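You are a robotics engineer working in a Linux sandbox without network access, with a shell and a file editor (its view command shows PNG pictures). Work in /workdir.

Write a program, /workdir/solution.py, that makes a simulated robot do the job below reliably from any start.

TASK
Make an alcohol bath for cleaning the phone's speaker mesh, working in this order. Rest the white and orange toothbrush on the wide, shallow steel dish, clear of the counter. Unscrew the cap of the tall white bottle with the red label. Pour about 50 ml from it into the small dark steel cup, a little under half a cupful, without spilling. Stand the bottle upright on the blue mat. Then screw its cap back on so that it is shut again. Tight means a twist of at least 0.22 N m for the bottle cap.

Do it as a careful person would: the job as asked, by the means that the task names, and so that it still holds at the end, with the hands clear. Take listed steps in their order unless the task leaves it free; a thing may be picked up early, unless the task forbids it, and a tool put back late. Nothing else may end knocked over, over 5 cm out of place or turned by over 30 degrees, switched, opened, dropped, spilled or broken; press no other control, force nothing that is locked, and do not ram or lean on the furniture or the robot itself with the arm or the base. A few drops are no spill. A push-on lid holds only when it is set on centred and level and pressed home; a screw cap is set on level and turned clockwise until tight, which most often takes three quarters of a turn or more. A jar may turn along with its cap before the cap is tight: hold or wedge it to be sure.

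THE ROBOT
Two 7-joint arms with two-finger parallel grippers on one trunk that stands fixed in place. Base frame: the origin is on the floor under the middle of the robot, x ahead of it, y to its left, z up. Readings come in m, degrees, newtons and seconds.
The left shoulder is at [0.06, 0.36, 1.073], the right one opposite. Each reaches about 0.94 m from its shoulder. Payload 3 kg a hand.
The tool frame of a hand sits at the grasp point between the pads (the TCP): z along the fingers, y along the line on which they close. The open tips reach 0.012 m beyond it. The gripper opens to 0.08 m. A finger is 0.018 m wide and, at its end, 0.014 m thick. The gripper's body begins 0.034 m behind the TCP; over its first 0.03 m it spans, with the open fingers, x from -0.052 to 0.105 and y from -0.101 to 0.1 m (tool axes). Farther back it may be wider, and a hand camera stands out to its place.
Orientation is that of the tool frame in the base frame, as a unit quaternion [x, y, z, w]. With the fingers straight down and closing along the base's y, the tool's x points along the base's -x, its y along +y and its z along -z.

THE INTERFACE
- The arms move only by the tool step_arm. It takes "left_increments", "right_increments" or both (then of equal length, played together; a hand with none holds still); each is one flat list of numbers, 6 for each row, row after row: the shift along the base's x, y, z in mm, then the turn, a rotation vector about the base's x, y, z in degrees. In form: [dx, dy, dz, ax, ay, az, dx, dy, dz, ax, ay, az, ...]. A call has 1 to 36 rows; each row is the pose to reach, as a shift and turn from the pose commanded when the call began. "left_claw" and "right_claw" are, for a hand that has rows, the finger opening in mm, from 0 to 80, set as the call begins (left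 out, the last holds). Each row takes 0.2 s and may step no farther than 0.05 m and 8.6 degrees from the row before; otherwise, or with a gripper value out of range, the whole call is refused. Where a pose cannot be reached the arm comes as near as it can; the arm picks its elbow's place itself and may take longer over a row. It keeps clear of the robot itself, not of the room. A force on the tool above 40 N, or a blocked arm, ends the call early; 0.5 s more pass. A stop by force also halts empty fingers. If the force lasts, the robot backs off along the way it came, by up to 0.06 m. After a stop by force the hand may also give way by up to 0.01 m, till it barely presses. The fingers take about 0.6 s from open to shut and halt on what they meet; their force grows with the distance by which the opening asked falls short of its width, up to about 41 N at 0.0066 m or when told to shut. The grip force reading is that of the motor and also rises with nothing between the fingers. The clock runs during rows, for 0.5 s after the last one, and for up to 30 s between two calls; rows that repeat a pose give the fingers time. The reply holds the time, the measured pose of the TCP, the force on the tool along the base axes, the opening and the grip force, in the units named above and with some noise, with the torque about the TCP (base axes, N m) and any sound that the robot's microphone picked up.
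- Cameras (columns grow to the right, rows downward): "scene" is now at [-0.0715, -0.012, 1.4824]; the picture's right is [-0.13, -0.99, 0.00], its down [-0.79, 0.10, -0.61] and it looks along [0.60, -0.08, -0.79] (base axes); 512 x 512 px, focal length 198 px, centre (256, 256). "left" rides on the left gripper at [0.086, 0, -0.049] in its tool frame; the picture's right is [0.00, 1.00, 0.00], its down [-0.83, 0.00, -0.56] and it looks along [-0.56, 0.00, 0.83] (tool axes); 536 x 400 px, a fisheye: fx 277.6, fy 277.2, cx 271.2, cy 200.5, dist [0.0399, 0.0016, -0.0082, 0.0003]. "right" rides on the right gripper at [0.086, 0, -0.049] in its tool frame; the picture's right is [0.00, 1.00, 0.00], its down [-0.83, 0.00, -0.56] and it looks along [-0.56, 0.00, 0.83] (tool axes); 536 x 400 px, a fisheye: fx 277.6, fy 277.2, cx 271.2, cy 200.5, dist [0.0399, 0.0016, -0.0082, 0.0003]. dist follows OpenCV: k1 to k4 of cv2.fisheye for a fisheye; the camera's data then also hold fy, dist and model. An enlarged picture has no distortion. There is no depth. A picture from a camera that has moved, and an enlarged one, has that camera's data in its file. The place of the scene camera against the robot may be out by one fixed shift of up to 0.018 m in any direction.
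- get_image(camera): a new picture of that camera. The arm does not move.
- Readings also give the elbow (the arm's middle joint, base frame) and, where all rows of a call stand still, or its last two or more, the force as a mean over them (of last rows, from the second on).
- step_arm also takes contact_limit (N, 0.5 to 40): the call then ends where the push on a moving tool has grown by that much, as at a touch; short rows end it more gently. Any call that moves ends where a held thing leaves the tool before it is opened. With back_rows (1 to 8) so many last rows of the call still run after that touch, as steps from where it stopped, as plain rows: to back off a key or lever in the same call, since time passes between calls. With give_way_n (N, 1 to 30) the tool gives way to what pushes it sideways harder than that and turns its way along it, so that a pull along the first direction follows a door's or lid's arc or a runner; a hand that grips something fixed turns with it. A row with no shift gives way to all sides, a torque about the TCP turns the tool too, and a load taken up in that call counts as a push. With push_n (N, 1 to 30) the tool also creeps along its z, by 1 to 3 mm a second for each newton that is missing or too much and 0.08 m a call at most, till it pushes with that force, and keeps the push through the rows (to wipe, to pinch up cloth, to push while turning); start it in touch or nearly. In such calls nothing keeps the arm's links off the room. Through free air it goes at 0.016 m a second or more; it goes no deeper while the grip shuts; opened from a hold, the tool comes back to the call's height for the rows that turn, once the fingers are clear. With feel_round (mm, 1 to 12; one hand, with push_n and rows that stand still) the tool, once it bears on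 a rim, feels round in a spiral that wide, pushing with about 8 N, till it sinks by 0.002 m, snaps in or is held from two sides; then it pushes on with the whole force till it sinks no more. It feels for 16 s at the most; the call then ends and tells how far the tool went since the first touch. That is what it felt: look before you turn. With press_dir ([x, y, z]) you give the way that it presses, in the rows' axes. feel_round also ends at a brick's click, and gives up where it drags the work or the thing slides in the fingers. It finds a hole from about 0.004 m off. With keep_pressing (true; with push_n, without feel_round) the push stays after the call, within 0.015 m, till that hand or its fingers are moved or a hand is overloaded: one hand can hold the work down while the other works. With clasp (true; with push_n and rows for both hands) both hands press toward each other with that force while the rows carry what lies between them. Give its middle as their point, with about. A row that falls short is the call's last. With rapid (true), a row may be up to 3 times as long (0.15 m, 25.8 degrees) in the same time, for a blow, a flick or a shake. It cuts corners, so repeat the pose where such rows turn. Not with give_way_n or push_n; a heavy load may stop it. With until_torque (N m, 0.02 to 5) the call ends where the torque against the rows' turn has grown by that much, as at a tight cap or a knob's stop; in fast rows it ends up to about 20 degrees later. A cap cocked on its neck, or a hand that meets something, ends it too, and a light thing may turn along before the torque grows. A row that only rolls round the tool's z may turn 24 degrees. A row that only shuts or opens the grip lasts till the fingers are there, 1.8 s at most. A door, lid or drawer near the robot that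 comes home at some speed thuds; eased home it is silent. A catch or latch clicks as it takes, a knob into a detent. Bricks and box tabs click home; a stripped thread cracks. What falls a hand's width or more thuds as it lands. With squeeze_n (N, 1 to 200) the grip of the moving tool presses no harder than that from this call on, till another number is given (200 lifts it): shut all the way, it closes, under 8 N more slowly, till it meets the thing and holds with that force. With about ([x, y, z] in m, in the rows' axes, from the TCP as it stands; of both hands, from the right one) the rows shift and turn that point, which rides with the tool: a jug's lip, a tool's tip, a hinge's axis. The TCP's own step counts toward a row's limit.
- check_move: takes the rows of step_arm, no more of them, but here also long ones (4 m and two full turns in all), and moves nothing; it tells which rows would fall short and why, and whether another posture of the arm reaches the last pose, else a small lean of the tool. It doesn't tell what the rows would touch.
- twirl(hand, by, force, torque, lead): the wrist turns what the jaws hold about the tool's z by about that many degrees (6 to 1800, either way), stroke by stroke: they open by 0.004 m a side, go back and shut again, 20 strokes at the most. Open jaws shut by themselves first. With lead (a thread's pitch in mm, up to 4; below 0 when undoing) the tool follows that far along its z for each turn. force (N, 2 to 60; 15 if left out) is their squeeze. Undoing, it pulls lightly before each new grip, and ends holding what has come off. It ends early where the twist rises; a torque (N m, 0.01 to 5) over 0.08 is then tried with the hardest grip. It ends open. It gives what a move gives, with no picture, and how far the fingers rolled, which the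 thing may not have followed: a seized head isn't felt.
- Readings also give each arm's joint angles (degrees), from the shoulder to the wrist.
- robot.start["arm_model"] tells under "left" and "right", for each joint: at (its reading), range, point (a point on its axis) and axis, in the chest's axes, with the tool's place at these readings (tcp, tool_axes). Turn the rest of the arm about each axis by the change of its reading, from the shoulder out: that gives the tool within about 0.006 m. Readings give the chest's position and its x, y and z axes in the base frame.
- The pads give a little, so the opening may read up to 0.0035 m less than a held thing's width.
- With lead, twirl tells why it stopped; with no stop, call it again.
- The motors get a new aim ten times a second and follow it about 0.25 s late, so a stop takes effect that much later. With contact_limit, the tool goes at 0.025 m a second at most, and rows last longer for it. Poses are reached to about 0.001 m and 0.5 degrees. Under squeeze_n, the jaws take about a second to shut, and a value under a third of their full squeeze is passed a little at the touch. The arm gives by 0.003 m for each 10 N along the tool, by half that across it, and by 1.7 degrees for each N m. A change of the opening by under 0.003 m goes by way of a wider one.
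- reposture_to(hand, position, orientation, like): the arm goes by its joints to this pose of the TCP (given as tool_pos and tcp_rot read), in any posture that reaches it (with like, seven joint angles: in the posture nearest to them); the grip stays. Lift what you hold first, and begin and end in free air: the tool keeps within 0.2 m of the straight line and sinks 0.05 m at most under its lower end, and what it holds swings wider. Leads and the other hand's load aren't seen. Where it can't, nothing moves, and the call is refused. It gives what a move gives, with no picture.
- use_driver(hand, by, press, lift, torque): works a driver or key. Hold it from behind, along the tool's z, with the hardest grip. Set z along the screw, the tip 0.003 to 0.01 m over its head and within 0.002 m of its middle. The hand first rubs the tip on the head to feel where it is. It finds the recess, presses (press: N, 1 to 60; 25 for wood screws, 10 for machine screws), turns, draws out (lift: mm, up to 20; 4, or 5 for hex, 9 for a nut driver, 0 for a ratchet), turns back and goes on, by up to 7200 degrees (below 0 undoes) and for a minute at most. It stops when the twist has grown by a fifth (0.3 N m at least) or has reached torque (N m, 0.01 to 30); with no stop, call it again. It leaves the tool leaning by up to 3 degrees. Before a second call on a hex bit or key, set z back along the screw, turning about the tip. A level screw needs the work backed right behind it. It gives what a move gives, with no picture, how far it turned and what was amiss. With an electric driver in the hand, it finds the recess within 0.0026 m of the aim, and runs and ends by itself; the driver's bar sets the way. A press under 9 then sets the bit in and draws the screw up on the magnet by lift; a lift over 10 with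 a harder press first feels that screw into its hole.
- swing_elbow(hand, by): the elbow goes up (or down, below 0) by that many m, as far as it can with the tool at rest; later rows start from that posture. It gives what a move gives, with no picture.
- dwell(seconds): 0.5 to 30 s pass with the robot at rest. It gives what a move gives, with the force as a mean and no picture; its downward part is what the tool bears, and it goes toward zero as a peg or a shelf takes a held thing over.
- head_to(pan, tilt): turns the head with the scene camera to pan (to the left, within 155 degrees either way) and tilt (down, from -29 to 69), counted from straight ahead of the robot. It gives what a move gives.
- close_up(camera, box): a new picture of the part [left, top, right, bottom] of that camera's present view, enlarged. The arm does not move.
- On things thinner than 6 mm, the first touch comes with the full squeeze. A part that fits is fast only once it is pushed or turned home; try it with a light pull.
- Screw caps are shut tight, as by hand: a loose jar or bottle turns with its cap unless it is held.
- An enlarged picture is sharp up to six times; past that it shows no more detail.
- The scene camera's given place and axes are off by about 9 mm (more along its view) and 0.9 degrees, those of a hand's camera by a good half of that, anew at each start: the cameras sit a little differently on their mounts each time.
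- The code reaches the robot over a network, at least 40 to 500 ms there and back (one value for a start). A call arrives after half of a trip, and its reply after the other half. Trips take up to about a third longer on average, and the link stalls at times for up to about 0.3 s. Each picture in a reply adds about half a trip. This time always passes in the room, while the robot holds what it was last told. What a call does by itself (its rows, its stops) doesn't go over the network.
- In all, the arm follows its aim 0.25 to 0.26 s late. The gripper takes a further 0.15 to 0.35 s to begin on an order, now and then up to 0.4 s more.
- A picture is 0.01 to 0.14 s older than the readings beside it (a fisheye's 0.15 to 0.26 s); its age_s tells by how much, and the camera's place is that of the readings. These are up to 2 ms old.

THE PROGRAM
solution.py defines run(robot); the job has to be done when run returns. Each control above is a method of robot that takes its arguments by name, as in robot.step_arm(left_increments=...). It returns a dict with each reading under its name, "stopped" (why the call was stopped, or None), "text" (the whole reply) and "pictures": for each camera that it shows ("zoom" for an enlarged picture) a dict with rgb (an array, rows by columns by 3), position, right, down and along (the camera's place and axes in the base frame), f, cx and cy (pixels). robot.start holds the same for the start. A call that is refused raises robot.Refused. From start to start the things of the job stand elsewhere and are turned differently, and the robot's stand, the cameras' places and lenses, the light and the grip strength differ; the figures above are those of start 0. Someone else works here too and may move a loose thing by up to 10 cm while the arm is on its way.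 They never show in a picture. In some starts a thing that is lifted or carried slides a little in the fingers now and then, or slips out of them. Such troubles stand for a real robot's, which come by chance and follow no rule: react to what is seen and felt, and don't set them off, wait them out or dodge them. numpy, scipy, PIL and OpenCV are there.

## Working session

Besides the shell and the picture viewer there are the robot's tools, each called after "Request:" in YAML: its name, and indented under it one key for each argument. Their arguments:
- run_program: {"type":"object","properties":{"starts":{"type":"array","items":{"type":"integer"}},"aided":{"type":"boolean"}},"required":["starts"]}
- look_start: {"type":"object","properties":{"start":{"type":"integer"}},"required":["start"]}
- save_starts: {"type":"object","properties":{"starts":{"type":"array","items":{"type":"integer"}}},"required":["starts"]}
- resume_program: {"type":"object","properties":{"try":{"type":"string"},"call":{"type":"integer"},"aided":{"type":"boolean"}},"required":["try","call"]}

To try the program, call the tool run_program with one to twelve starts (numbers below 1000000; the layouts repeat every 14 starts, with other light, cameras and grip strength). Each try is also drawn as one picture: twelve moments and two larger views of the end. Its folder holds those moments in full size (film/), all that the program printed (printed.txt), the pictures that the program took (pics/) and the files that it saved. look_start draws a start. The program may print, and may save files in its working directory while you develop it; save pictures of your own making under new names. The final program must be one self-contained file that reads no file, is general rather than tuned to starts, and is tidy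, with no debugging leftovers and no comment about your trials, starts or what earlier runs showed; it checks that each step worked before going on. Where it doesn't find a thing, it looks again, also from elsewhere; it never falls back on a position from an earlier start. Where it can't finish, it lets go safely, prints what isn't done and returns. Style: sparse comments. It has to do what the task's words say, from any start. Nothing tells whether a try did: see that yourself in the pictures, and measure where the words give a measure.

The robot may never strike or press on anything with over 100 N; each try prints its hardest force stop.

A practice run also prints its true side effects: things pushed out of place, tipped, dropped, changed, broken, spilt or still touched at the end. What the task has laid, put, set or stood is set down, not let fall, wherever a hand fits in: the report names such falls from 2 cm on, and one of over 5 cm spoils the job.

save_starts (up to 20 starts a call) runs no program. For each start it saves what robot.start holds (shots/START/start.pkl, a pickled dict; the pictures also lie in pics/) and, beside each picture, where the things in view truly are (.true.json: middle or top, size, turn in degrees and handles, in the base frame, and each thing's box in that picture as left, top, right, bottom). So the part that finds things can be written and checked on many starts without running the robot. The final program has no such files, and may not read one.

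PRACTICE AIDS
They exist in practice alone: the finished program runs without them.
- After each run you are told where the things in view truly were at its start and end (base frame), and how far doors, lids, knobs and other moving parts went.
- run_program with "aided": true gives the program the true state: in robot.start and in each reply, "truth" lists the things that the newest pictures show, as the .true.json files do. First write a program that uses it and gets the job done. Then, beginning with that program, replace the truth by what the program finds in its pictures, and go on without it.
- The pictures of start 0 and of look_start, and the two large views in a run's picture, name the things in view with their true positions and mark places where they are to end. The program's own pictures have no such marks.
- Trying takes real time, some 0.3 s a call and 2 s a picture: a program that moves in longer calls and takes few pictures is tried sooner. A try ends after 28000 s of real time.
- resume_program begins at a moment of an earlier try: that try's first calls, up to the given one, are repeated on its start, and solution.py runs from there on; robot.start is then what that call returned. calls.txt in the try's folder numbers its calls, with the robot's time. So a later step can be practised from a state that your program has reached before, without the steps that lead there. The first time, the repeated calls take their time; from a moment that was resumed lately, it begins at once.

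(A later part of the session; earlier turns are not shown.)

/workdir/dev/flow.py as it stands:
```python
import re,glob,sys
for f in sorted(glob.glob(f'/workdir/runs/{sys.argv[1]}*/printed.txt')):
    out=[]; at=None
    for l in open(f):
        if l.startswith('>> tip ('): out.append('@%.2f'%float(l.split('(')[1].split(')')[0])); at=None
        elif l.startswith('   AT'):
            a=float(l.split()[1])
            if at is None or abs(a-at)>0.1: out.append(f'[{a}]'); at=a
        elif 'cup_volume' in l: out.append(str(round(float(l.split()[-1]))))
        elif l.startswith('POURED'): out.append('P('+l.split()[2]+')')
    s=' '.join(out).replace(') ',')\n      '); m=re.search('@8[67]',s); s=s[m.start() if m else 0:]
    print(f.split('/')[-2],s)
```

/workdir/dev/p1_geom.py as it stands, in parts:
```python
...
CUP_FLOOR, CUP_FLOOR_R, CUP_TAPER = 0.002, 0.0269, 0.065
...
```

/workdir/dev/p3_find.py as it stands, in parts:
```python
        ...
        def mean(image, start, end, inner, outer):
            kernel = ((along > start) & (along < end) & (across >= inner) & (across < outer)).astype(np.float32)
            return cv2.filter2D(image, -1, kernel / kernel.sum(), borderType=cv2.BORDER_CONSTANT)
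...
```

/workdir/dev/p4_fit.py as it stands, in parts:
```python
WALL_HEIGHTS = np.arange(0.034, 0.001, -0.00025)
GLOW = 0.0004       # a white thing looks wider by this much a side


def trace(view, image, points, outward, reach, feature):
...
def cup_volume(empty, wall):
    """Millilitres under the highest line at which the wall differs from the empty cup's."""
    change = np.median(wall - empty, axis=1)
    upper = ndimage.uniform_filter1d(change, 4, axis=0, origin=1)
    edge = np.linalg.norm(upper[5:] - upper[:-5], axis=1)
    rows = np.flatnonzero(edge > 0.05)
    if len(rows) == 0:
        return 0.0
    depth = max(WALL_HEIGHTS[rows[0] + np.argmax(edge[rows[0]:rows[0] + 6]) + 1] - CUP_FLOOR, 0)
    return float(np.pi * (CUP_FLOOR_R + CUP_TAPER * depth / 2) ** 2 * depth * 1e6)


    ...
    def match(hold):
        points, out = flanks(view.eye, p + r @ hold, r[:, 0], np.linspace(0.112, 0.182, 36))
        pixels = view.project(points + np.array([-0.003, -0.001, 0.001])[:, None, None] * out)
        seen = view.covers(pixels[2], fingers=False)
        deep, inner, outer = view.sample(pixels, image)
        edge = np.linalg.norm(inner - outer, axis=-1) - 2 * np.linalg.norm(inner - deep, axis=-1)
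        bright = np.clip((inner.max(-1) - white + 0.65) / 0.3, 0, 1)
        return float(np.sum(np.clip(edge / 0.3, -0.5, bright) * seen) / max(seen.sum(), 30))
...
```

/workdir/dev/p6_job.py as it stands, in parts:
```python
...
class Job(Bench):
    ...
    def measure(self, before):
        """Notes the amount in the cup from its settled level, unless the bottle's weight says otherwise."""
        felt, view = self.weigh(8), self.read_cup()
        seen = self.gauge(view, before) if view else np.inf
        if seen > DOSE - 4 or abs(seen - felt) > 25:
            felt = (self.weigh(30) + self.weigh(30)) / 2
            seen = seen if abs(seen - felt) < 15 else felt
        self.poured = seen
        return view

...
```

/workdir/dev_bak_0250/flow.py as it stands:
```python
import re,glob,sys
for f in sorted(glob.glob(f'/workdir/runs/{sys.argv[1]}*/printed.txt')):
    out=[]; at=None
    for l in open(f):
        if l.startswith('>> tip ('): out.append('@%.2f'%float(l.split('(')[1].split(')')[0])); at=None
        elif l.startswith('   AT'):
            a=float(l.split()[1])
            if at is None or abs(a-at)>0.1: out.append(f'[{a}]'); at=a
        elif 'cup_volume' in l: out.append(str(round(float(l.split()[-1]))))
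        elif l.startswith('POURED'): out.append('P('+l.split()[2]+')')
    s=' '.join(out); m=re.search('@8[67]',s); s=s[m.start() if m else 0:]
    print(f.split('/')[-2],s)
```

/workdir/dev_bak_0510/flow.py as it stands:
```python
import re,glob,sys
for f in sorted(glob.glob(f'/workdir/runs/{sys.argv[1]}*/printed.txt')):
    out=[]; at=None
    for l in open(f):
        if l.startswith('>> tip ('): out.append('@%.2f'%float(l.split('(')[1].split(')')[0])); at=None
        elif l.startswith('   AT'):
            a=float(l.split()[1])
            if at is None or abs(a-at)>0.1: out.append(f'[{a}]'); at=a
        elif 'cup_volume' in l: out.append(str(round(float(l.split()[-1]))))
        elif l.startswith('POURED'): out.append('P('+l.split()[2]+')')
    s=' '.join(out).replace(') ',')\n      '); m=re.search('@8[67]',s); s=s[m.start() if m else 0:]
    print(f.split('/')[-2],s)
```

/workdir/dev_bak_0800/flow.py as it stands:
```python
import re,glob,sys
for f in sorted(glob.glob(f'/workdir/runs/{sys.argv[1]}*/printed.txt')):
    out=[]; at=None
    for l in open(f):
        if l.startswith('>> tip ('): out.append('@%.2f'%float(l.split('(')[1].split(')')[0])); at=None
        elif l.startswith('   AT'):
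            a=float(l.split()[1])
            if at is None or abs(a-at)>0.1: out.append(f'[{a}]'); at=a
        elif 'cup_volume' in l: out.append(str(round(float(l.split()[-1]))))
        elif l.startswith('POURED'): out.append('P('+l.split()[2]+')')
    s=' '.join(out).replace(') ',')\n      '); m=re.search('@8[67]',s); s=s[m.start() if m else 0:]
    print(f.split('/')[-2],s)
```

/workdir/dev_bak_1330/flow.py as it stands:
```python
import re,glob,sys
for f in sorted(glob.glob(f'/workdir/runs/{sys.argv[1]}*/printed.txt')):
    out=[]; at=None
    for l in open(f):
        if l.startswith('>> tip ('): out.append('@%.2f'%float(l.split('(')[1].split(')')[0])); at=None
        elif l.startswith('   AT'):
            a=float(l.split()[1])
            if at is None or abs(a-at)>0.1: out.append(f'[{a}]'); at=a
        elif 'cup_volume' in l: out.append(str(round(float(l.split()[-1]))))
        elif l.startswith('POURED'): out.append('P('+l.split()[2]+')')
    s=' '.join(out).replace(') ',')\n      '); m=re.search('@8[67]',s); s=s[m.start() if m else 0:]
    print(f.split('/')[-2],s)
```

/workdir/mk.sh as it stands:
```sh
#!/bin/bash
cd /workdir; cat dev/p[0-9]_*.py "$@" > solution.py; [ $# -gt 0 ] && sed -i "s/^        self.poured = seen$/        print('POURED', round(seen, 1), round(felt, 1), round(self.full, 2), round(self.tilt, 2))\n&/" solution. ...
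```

View /workdir/v/a.png

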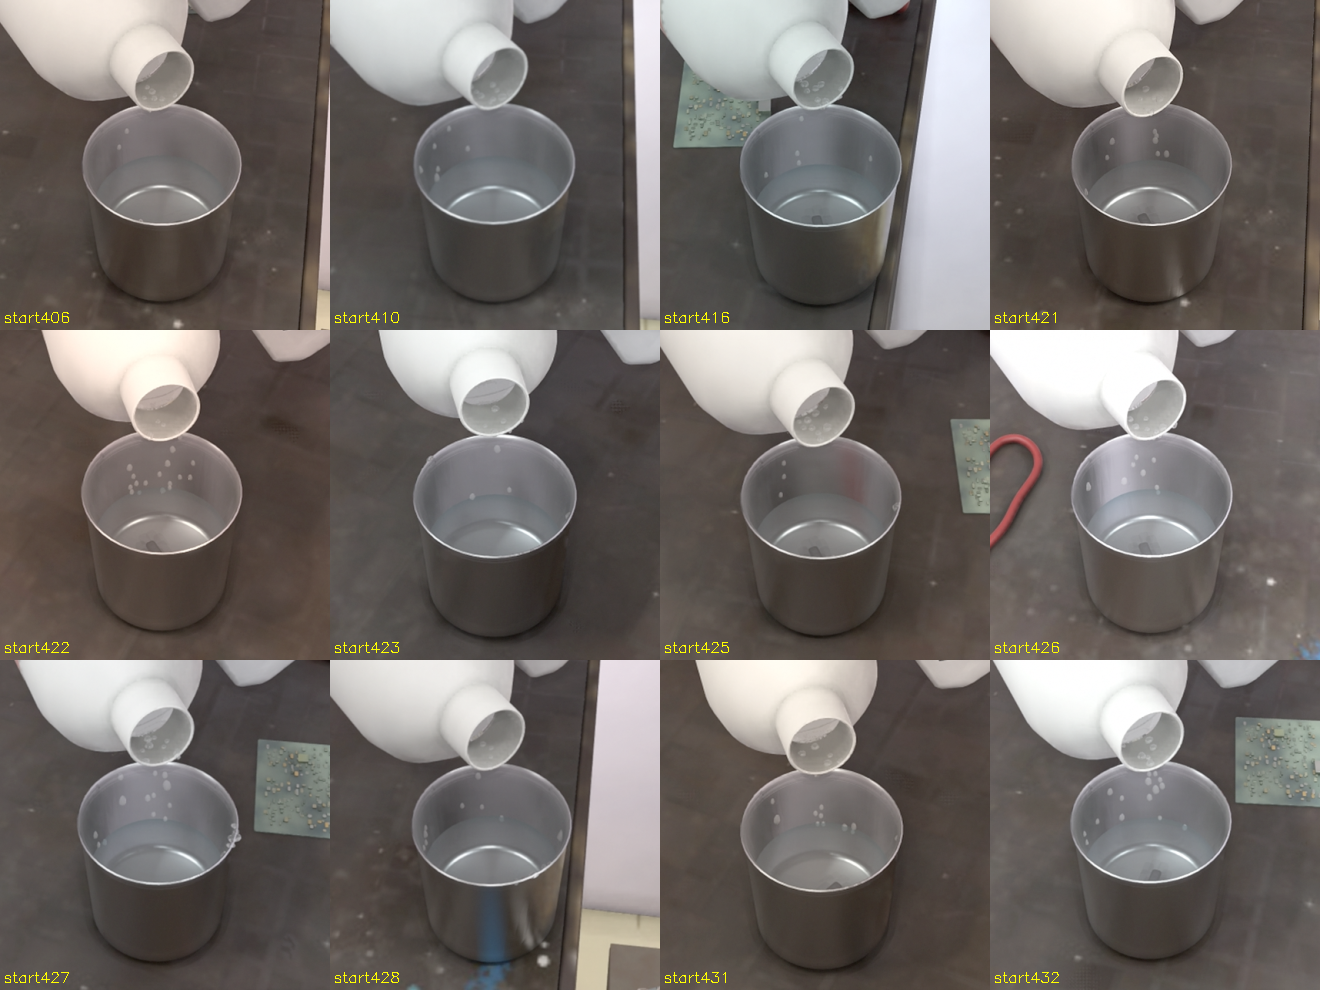

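```bash
cd /workdir; python3 - <<'EOF'
import glob,re,numpy as np
allp=[]
for run in ('026','027','028','033','035'):
    P=[];F=[]
    for d in sorted(glob.glob(f'runs/{run}_*')):
        L=[l.split() for l in open(d+'/printed.txt') if l.startswith('POURED') and 'raised' not in l]
        if not L or d.endswith('033_start410'): continue
        s,f=float(L[-1][1]),float(L[-1][2])
        if s>44 and s!=f: P.append((s,f)); F.append(float(L[-1][3]))
    if P:
        P=np.array(P); allp+=list(P); print(run,len(P),'gauge %.1f weight %.1f diff sd %.1f full %.3f sd %.3f'%(*P.mean(0),(P[:,1]-P[:,0]).std(),np.mean(F),np.std(F)))
P=np.array(allp); d=P[:,1]-P[:,0]; print(len(P),d.mean(),d.std(),d.std()/len(d)**.5)
EOF
python3 dev/flow.py 035 | sed 's/@[0-9.]* //g' | cut -c1-200 | grep -v "^035" | awk '{printf "%s | ", $0} END {print ""}' | sed 's/  */ /g' | fold -w 220
```

```text
026 4 gauge 49.9 weight 44.7 diff sd 2.8 full 2.410 sd 0.007
027 10 gauge 51.0 weight 49.1 diff sd 3.9 full 2.422 sd 0.020
028 11 gauge 50.9 weight 50.5 diff sd 4.0 full 2.426 sd 0.019
033 11 gauge 51.8 weight 49.4 diff sd 5.3 full 2.428 sd 0.029
035 12 gauge 50.1 weight 45.6 diff sd 4.0 full 2.413 sd 0.024
48 -2.6020833333333324 4.541819091478901 0.6555551187689813
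 [84.21] 26 P(7.8) | [88.72] 32 35 37 39 31 39 45 46 P(0) | [85.37] 46 P(36.4) | [89.67] 51 P(0) | [85.67] 53 P(37.7) | [89.94] 56 P(0) | [85.75] 56 P(43.5) | [84.2] 27 P(25.3) | [88.91] 34 35 37 43 42 45 P(-0.0015) | [8
4.93] 43 P(44.8) | [89.1] 44 47 50 P(-0.0015) | [85.38] 48 P(50.6) | [84.52] 16 P(15.6) | [88.38] 31 19 30 30 30 P(0) | [84.92] 30 P(27.3) | [89.31] 40 44 46 46 P(0) | [85.37] 46 P(47.4) | [83.38] 9 P(12.3) | [88.06] 17 
20 22 24 26 26 P(-0.004) | [84.24] 26 P(31.8) | [88.87] 32 35 37 39 41 42 43 P(-0.004) | [85.11] 43 P(26.6) | [89.26] 46 48 P(-0.004) | [85.36] 49 P(42.9) | [82.58] 0 P(14.9) | P(-0.003) | [83.72] 3 P(-8.4) | [87.46] 9 1
3 16 17 19 22 22 22 P(-0.003) | [83.7] 22 P(29.2) | [88.12] 26 29 30 30 [89.17] 40 45 46 48 P(-0.003) | [85.15] 49 P(44.2) | [84.25] 22 P(16.2) | [89.15] 30 37 41 44 46 48 P(0) | [84.97] 48 P(44.2) | [84.58] 13 P(23.4) |
 [88.67] 27 22 32 31 34 27 34 40 P(0) | [84.74] 40 P(23.4) | [89.42] 45 48 P(0) | [85.79] 49 P(45.5) | [84.43] 25 P(18.2) | [88.5] 30 33 33 [89.28] 42 13 50 P(0) | [85.68] 50 P(39.6) | [84.1] 17 P(7.1) | [88.61] 25 30 33
 35 37 37 [89.31] 41 45 46 48 P(0) | [85.06] 50 P(46.1) | [84.53] 30 P(23.4) | [88.71] 30 34 27 27 27 P(0) | [85.03] 28 P(19.5) | [89.75] 42 43 50 P(0) | [85.81] 53 P(48.7) | [83.65] 5 P(0.6) | [88.1] 13 15 17 20 18 23 1
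5 19 P(0) | [84.1] 16 P(16.2) | [88.9] 11 32 34 36 32 34 32 [89.86] 48 P(0) | [85.72] 44 P(38.3) | [89.6] 53 P(0) | [85.94] 54 P(48.1) | [82.1] 0 P(5.8) | [87.18] 0 0 [88.08] 2 9 12 10 13 10 16 10 P(-0.003) | [83.91] 13 
P(7.1) | [88.58] 24 24 19 30 22 35 37 37 [88.88] 40 43 43 43 P(-0.003) | [85.32] 44 P(46.1) | [88.97] 45 48 P(-0.003) | [85.02] 49 P(46.1) | 
```

```bash
cd /workdir && python3 - <<'EOF'
import glob,re,numpy as np
for d in sorted(glob.glob('runs/02[67]_*')+glob.glob('runs/03[35]_*')):
    cap=None; out=[]
    for l in open(d+'/printed.txt'):
        m=re.match(r'\s+TRUE bottle cap (\[.*\]) tilt (\d+)',l)
        if m: cap=np.array(eval(m[1])); continue
        m=re.match(r'\d+ \d+s R\d+ step_arm l (\[[^]]*\]).* w (0\.03\d*)',l)
        if m and cap is not None: out.append(np.linalg.norm(cap-eval(m[1]))*1000)
        if re.match(r'\d+ ',l): cap=None
    if out: print(d[5:],'%.0f>%.0f'%(np.mean(out[:2]),np.mean(out[-2:])),end='; ')
EOF
grep -n "<< watch_cup\|>> shut_bottle\|<< bring_to_mat" -B3 runs/035_start425/printed.txt | grep step_arm | cut -c1-100; cat dev/stages.py | head -30
```

```text
026_start111 5>6; 026_start112 5>5; 026_start113 7>7; 026_start114 6>6; 027_start115 6>6; 027_start116 8>8; 027_start117 6>6; 027_start118 7>6; 027_start119 4>5; 027_start120 6>6; 027_start121 6>7; 027_start122 6>5; 027_start123 5>5; 027_start125 6>6; 027_start126 6>7; 033_start307 7>7; 033_start406 6>6; 033_start407 5>4; 033_start408 5>6; 033_start409 5>5; 033_start410 6>6; 033_start411 6>6; 033_start414 6>6; 033_start415 6>6; 033_start416 6>6; 033_start417 6>7; 033_start418 4>5; 035_start406 6>5; 035_start410 6>6; 035_start416 7>7; 035_start421 5>5; 035_start422 7>7; 035_start423 6>6; 035_start425 6>6; 035_start426 7>7; 035_start427 6>6; 035_start428 6>5; 035_start431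 6>6; 035_start432 5>6; 205-105 226s R214 step_arm l [0.5234, -0.2512, 1.1596] q [46, 25, 6, 80, 12, 50, -32] F [-0.2, -0.4,
567-243 559s R1239 step_arm r [0.5246, 0.1311, 0.8777] q [-5, 50, 44, 115, 125, 50, -1] F [-0.5, 0.2
import base64, pickle, sys
STAGES = ['survey', 'lay_brush', 'open_bottle', 'pour', 'stand_bottle', 'shut_bottle']
SKIP = ('robot', 'state', 'lens', 'views', 'blue', 'outline')
def run(robot):
    first = 0
    if 'RESUME' in globals():
        first, LOG['n'], saved = pickle.loads(base64.b64decode(RESUME))
        st = dict(robot.dwell(seconds=1)); st['pictures'] = {h: robot.get_image(camera=h)['pictures'][h] for h in ('left', 'right')}
        LOG['n'] += 3; robot.start = st
        job = Job(robot); vars(job).update(saved)
    else:
        for t in robot.start.get('truth') or []: LOG['truth'][t['name']] = t
        job = Job(robot)
    try:
        for i in range(first, globals().get('LAST', len(STAGES))):
            print('STATE', i, LOG['n'], base64.b64encode(pickle.dumps((i, LOG['n'], {k: v for k, v in vars(job).items() if k not in SKIP}))).decode())
            getattr(job, STAGES[i])()
        print('ALL DONE', true('cap'), true('bottle'), 'poured', job.poured)
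    except Exception:
        traceback.print_exc(file=sys.stdout)
    print('=' * 3000)
```

```bash
cd /workdir && cat > solution.py <<'EOF'
def run(robot):
    s = robot.dwell(seconds=0.5)
    print({k: s[k] for k in ('clock', 'left_tool_pos', 'left_gripper_width', 'left_finger_force')})
EOF
```

```text
(no output)
```

Request:
resume_program:
  try: "030_start307"
  call: 165
  aided: true

```text
start 307: the program ran to its end; ended at 336 s after 1 calls; force stops 0; side effects: alcohol bottle tipped; alcohol bottle/cap on the floor; alcohol bottle is still touched; picture: runs/036_start307/film.png
truly, at the start (base frame, m): toothbrush middle [0.456, 0.033, 0.809], turned -113.0 degrees; steel parts dish middle [0.75, 0.11, 0.821], turned -90.0 degrees; alcohol bottle middle [0.495, -0.188, 0.893], turned 132.0 degrees; steel rinse cup middle [0.521, -0.449, 0.826], turned 175.0 degrees; silicone repair mat middle [0.528, 0.137, 0.802], turned -90.0 degrees; bottle cap middle [0.495, -0.188, 0.98], turned 132.0 degrees; pink swivel cap middle [0.655, 0.123, 0.808], turned to -0.0 degrees (shut 0.0, open 360.0); pink screwdriver middle [0.648, 0.068, 0.806], turned 83.0 degrees; sim tray middle [0.621, 0.136, 0.803], turned -100.0 degrees; sim card middle [0.621, 0.137, 0.803], turned -101.0 degrees; tape roll middle [0.708, 0.004, 0.816], turned -31.0 degrees; phone back cover middle [0.63, 0.223, 0.808], turned 94.0 degrees; rubber band middle [0.743, 0.203, 0.801], turned -86.0 degrees; glue tube middle [0.658, -0.049, 0.809], turned -165.0 degrees; camera gasket middle [0.511, 0.005, 0.803], turned -55.0 degrees; pry pick middle [0.521, 0.243, 0.802], turned -80.0 degrees
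truly, at the end (base frame, m): toothbrush middle [0.456, 0.033, 0.809], turned -113.0 degrees; steel parts dish middle [0.75, 0.11, 0.821], turned -90.0 degrees; alcohol bottle middle [0.617, -0.577, 0.956], turned 92.0 degrees; steel rinse cup middle [0.521, -0.449, 0.826], turned 175.0 degrees; silicone repair mat middle [0.528, 0.137, 0.802], turned -90.0 degrees; main board middle [0.5, -0.53, 0.801], turned -78.0 degrees; pliers middle [0.5, -0.658, 0.808], turned -10.0 degrees; insulating tape middle [0.82, -0.53, 0.809], turned -90.0 degrees; spring clamp middle [0.821, -0.664, 0.814], turned -70.0 degrees; kitchen scale middle [0.58, -0.82, 0.809], turned -90.0 degrees; battery pack middle [0.676, -0.326, 0.815], turned -37.0 degrees; red lead middle [0.626, -0.298, 0.805]; short lead middle [0.682, -0.283, 0.803]; lead connector middle [0.654, -0.263, 0.802], turned -100.0 degrees; power bank middle [0.8, -0.84, 0.808], turned -85.0 degrees; black wrapper middle [0.587, -0.199, 0.8]
truly, parts that move: pink swivel cap turns from 0 (shut) to 360 (open) degrees: -0 at the start, -0 to -0 on the way, -0 at the end; kitchen scale tare button slides from 0 (shut) to 2 (open) mm: -0 at the start, -0 to -0 on the way, -0 at the end
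{'clock': 335.4, 'left_tool_pos': [0.4901, -0.2495, 1.1613], 'left_gripper_width': 0.0, 'left_finger_force': 28.7}
```

```bash
cd /workdir && cat > solution.py <<'EOF'
def run(robot):
    last = None
    for i in range(40):
        s = robot.dwell(seconds=3) if i else robot.start
        w = s['left_gripper_width']
        if last is None or abs(w - last) > 0.0002 or i % 10 == 9:
            caps = [(t['centre'], t.get('tilt')) for t in robot.get_image(camera='left').get('truth') or [] if t['name'] == 'bottle cap']
            print(s['clock'], w, s['left_finger_force'], caps, s['text'].split('head pan')[-1][20:200])
        last = w
        if w < 0.005: break
EOF
```

```text
(no output)
```

Request:
resume_program:
  try: "030_start307"
  call: 96
  aided: true

```text
start 307: the program ran to its end; ended at 233 s after 1 calls; force stops 0; side effects: alcohol bottle/cap on the floor; alcohol bottle is still touched; picture: runs/037_start307/film.png
truly, at the start (base frame, m): toothbrush middle [0.456, 0.033, 0.809], turned -113.0 degrees; steel parts dish middle [0.75, 0.11, 0.821], turned -90.0 degrees; alcohol bottle middle [0.495, -0.188, 0.893], turned 132.0 degrees; steel rinse cup middle [0.521, -0.449, 0.826], turned 175.0 degrees; silicone repair mat middle [0.528, 0.137, 0.802], turned -90.0 degrees; bottle cap middle [0.495, -0.188, 0.98], turned 132.0 degrees; pink swivel cap middle [0.655, 0.123, 0.808], turned to -0.0 degrees (shut 0.0, open 360.0); pink screwdriver middle [0.648, 0.068, 0.806], turned 83.0 degrees; sim tray middle [0.621, 0.136, 0.803], turned -100.0 degrees; sim card middle [0.621, 0.137, 0.803], turned -101.0 degrees; tape roll middle [0.708, 0.004, 0.816], turned -31.0 degrees; phone back cover middle [0.63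, 0.223, 0.808], turned 94.0 degrees; rubber band middle [0.743, 0.203, 0.801], turned -86.0 degrees; glue tube middle [0.658, -0.049, 0.809], turned -165.0 degrees; camera gasket middle [0.511, 0.005, 0.803], turned -55.0 degrees; pry pick middle [0.521, 0.243, 0.802], turned -80.0 degrees
truly, at the end (base frame, m): toothbrush middle [0.456, 0.033, 0.809], turned -113.0 degrees; steel parts dish middle [0.75, 0.11, 0.821], turned -90.0 degrees; alcohol bottle middle [0.589, -0.531, 0.921], turned 124.0 degrees; steel rinse cup middle [0.521, -0.449, 0.826], turned 175.0 degrees; silicone repair mat middle [0.528, 0.137, 0.802], turned -90.0 degrees; main board middle [0.5, -0.53, 0.801], turned -78.0 degrees; speaker mesh middle [0.521, -0.449, 0.805], turned 175.0 degrees; pliers middle [0.5, -0.658, 0.808], turned -10.0 degrees; insulating tape middle [0.82, -0.53, 0.809], turned -90.0 degrees; battery pack middle [0.676, -0.326, 0.815], turned -37.0 degrees; red lead middle [0.626, -0.298, 0.805]; spring clamp middle [0.821, -0.664, 0.814], turned -70.0 degrees; short lead middle [0.682, -0.283, 0.803]; kitchen scale middle [0.58, -0.82, 0.809], turned -90.0 degrees; lead connector middle [0.654, -0.263, 0.802], turned -100.0 degrees; black wrapper middle [0.587, -0.199, 0.8]
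truly, parts that move: pink swivel cap turns from 0 (shut) to 360 (open) degrees: -0 at the start, -0 to -0 on the way, -0 at the end; kitchen scale tare button slides from 0 (shut) to 2 (open) mm: -0 at the start, -0 to -0 on the way, -0 at the end
232.2 0.0 28.5 []
```

```bash
cd /workdir && sed -i 's/seconds=3/seconds=0.7/' solution.py
```

```text
(no output)
```

Request:
resume_program:
  try: "030_start307"
  call: 81
  aided: true

```text
start 307: the program ran to its end; ended at 272 s after 44 calls; force stops 0; side effects: alcohol bottle is still touched; alcohol bottle/cap is still touched; picture: runs/038_start307/film.png
truly, at the start (base frame, m): toothbrush middle [0.456, 0.033, 0.809], turned -113.0 degrees; steel parts dish middle [0.75, 0.11, 0.821], turned -90.0 degrees; alcohol bottle middle [0.495, -0.188, 0.893], turned 132.0 degrees; steel rinse cup middle [0.521, -0.449, 0.826], turned 175.0 degrees; silicone repair mat middle [0.528, 0.137, 0.802], turned -90.0 degrees; bottle cap middle [0.495, -0.188, 0.98], turned 132.0 degrees; pink swivel cap middle [0.655, 0.123, 0.808], turned to -0.0 degrees (shut 0.0, open 360.0); pink screwdriver middle [0.648, 0.068, 0.806], turned 83.0 degrees; sim tray middle [0.621, 0.136, 0.803], turned -100.0 degrees; sim card middle [0.621, 0.137, 0.803], turned -101.0 degrees; tape roll middle [0.708, 0.004, 0.816], turned -31.0 degrees; phone back cover middle [0.63, 0.223, 0.808], turned 94.0 degrees; rubber band middle [0.743, 0.203, 0.801], turned -86.0 degrees; glue tube middle [0.658, -0.049, 0.809], turned -165.0 degrees; camera gasket middle [0.511, 0.005, 0.803], turned -55.0 degrees; pry pick middle [0.521, 0.243, 0.802], turned -80.0 degrees
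truly, at the end (base frame, m): toothbrush middle [0.456, 0.033, 0.809], turned -113.0 degrees; steel parts dish middle [0.75, 0.11, 0.821], turned -90.0 degrees; alcohol bottle middle [0.61, -0.555, 0.954], turned 117.0 degrees; steel rinse cup middle [0.521, -0.449, 0.826], turned 175.0 degrees; silicone repair mat middle [0.528, 0.137, 0.802], turned -90.0 degrees; bottle cap middle [0.49, -0.253, 1.155], turned 70.0 degrees; main board middle [0.5, -0.53, 0.801], turned -78.0 degrees; pliers middle [0.5, -0.658, 0.808], turned -10.0 degrees; insulating tape middle [0.82, -0.53, 0.809], turned -90.0 degrees; spring clamp middle [0.821, -0.664, 0.814], turned -70.0 degrees; battery pack middle [0.676, -0.326, 0.815], turned -37.0 degrees; red lead middle [0.626, -0.298, 0.805]; kitchen scale middle [0.58, -0.82, 0.809], turned -90.0 degrees; short lead middle [0.682, -0.283, 0.803]; lead connector middle [0.654, -0.263, 0.802], turned -100.0 degrees; power bank middle [0.8, -0.84, 0.808], turned -85.0 degrees
truly, parts that move: pink swivel cap turns from 0 (shut) to 360 (open) degrees: -0 at the start, -0 to -0 on the way, -0 at the end; kitchen scale tare button slides from 0 (shut) to 2 (open) mm: -0 at the start, -0 to -0 on the way, -0 at the end
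212.2 0.0318 38.9 [([0.49, -0.253, 1.155], 28)] 
225.9 0.0318 39.3 [([0.49, -0.253, 1.155], 28)] 
241.1 0.0318 39.2 [([0.49, -0.253, 1.155], 28)] 
256.3 0.0318 38.9 [([0.49, -0.253, 1.155], 28)] 
271.5 0.0318 39.2 [([0.49, -0.253, 1.155], 28)]
```

```bash
cd /workdir && python3 - <<'EOF'
def edit(p,*pairs):
    s=open(p).read()
    for a,b in pairs:
        assert s.count(a)==1,(a,s.count(a)); s=s.replace(a,b)
    open(p,'w').write(s)
edit('dev/p4_fit.py',
 ("GLOW = 0.0004       # a white thing looks wider by this much a side\n","GLOW = 0.0004       # a white thing looks wider by this much a side\nMENISCUS = 0.0008   # the liquid's edge stands this much over its level\n"),
 ("+ 1] - CUP_FLOOR, 0)","+ 1] - CUP_FLOOR - MENISCUS, 0)"))
edit('dev/p6_job.py',("abs(seen - felt) < 15 else felt","abs(seen - felt) < 18 else felt"))
EOF
./mk.sh && cp solution.py solution_039.py && awk 'length>120' solution.py; python3 -m pyflakes solution.py 2>/dev/null; grep -n "print(\|open(" solution.py
```

```text
1375 solution.py
1309:            print('Not done right: too much was poured.')
1357:                print(f'A hand could not be cleared: {trouble}.')
1373:            print(f'Stopped: {trouble}. Not done: {", ".join(name for name, _ in steps[i:])}.')
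1375:    print(f'Done: the cup holds about {job.poured:.0f} ml.')
```

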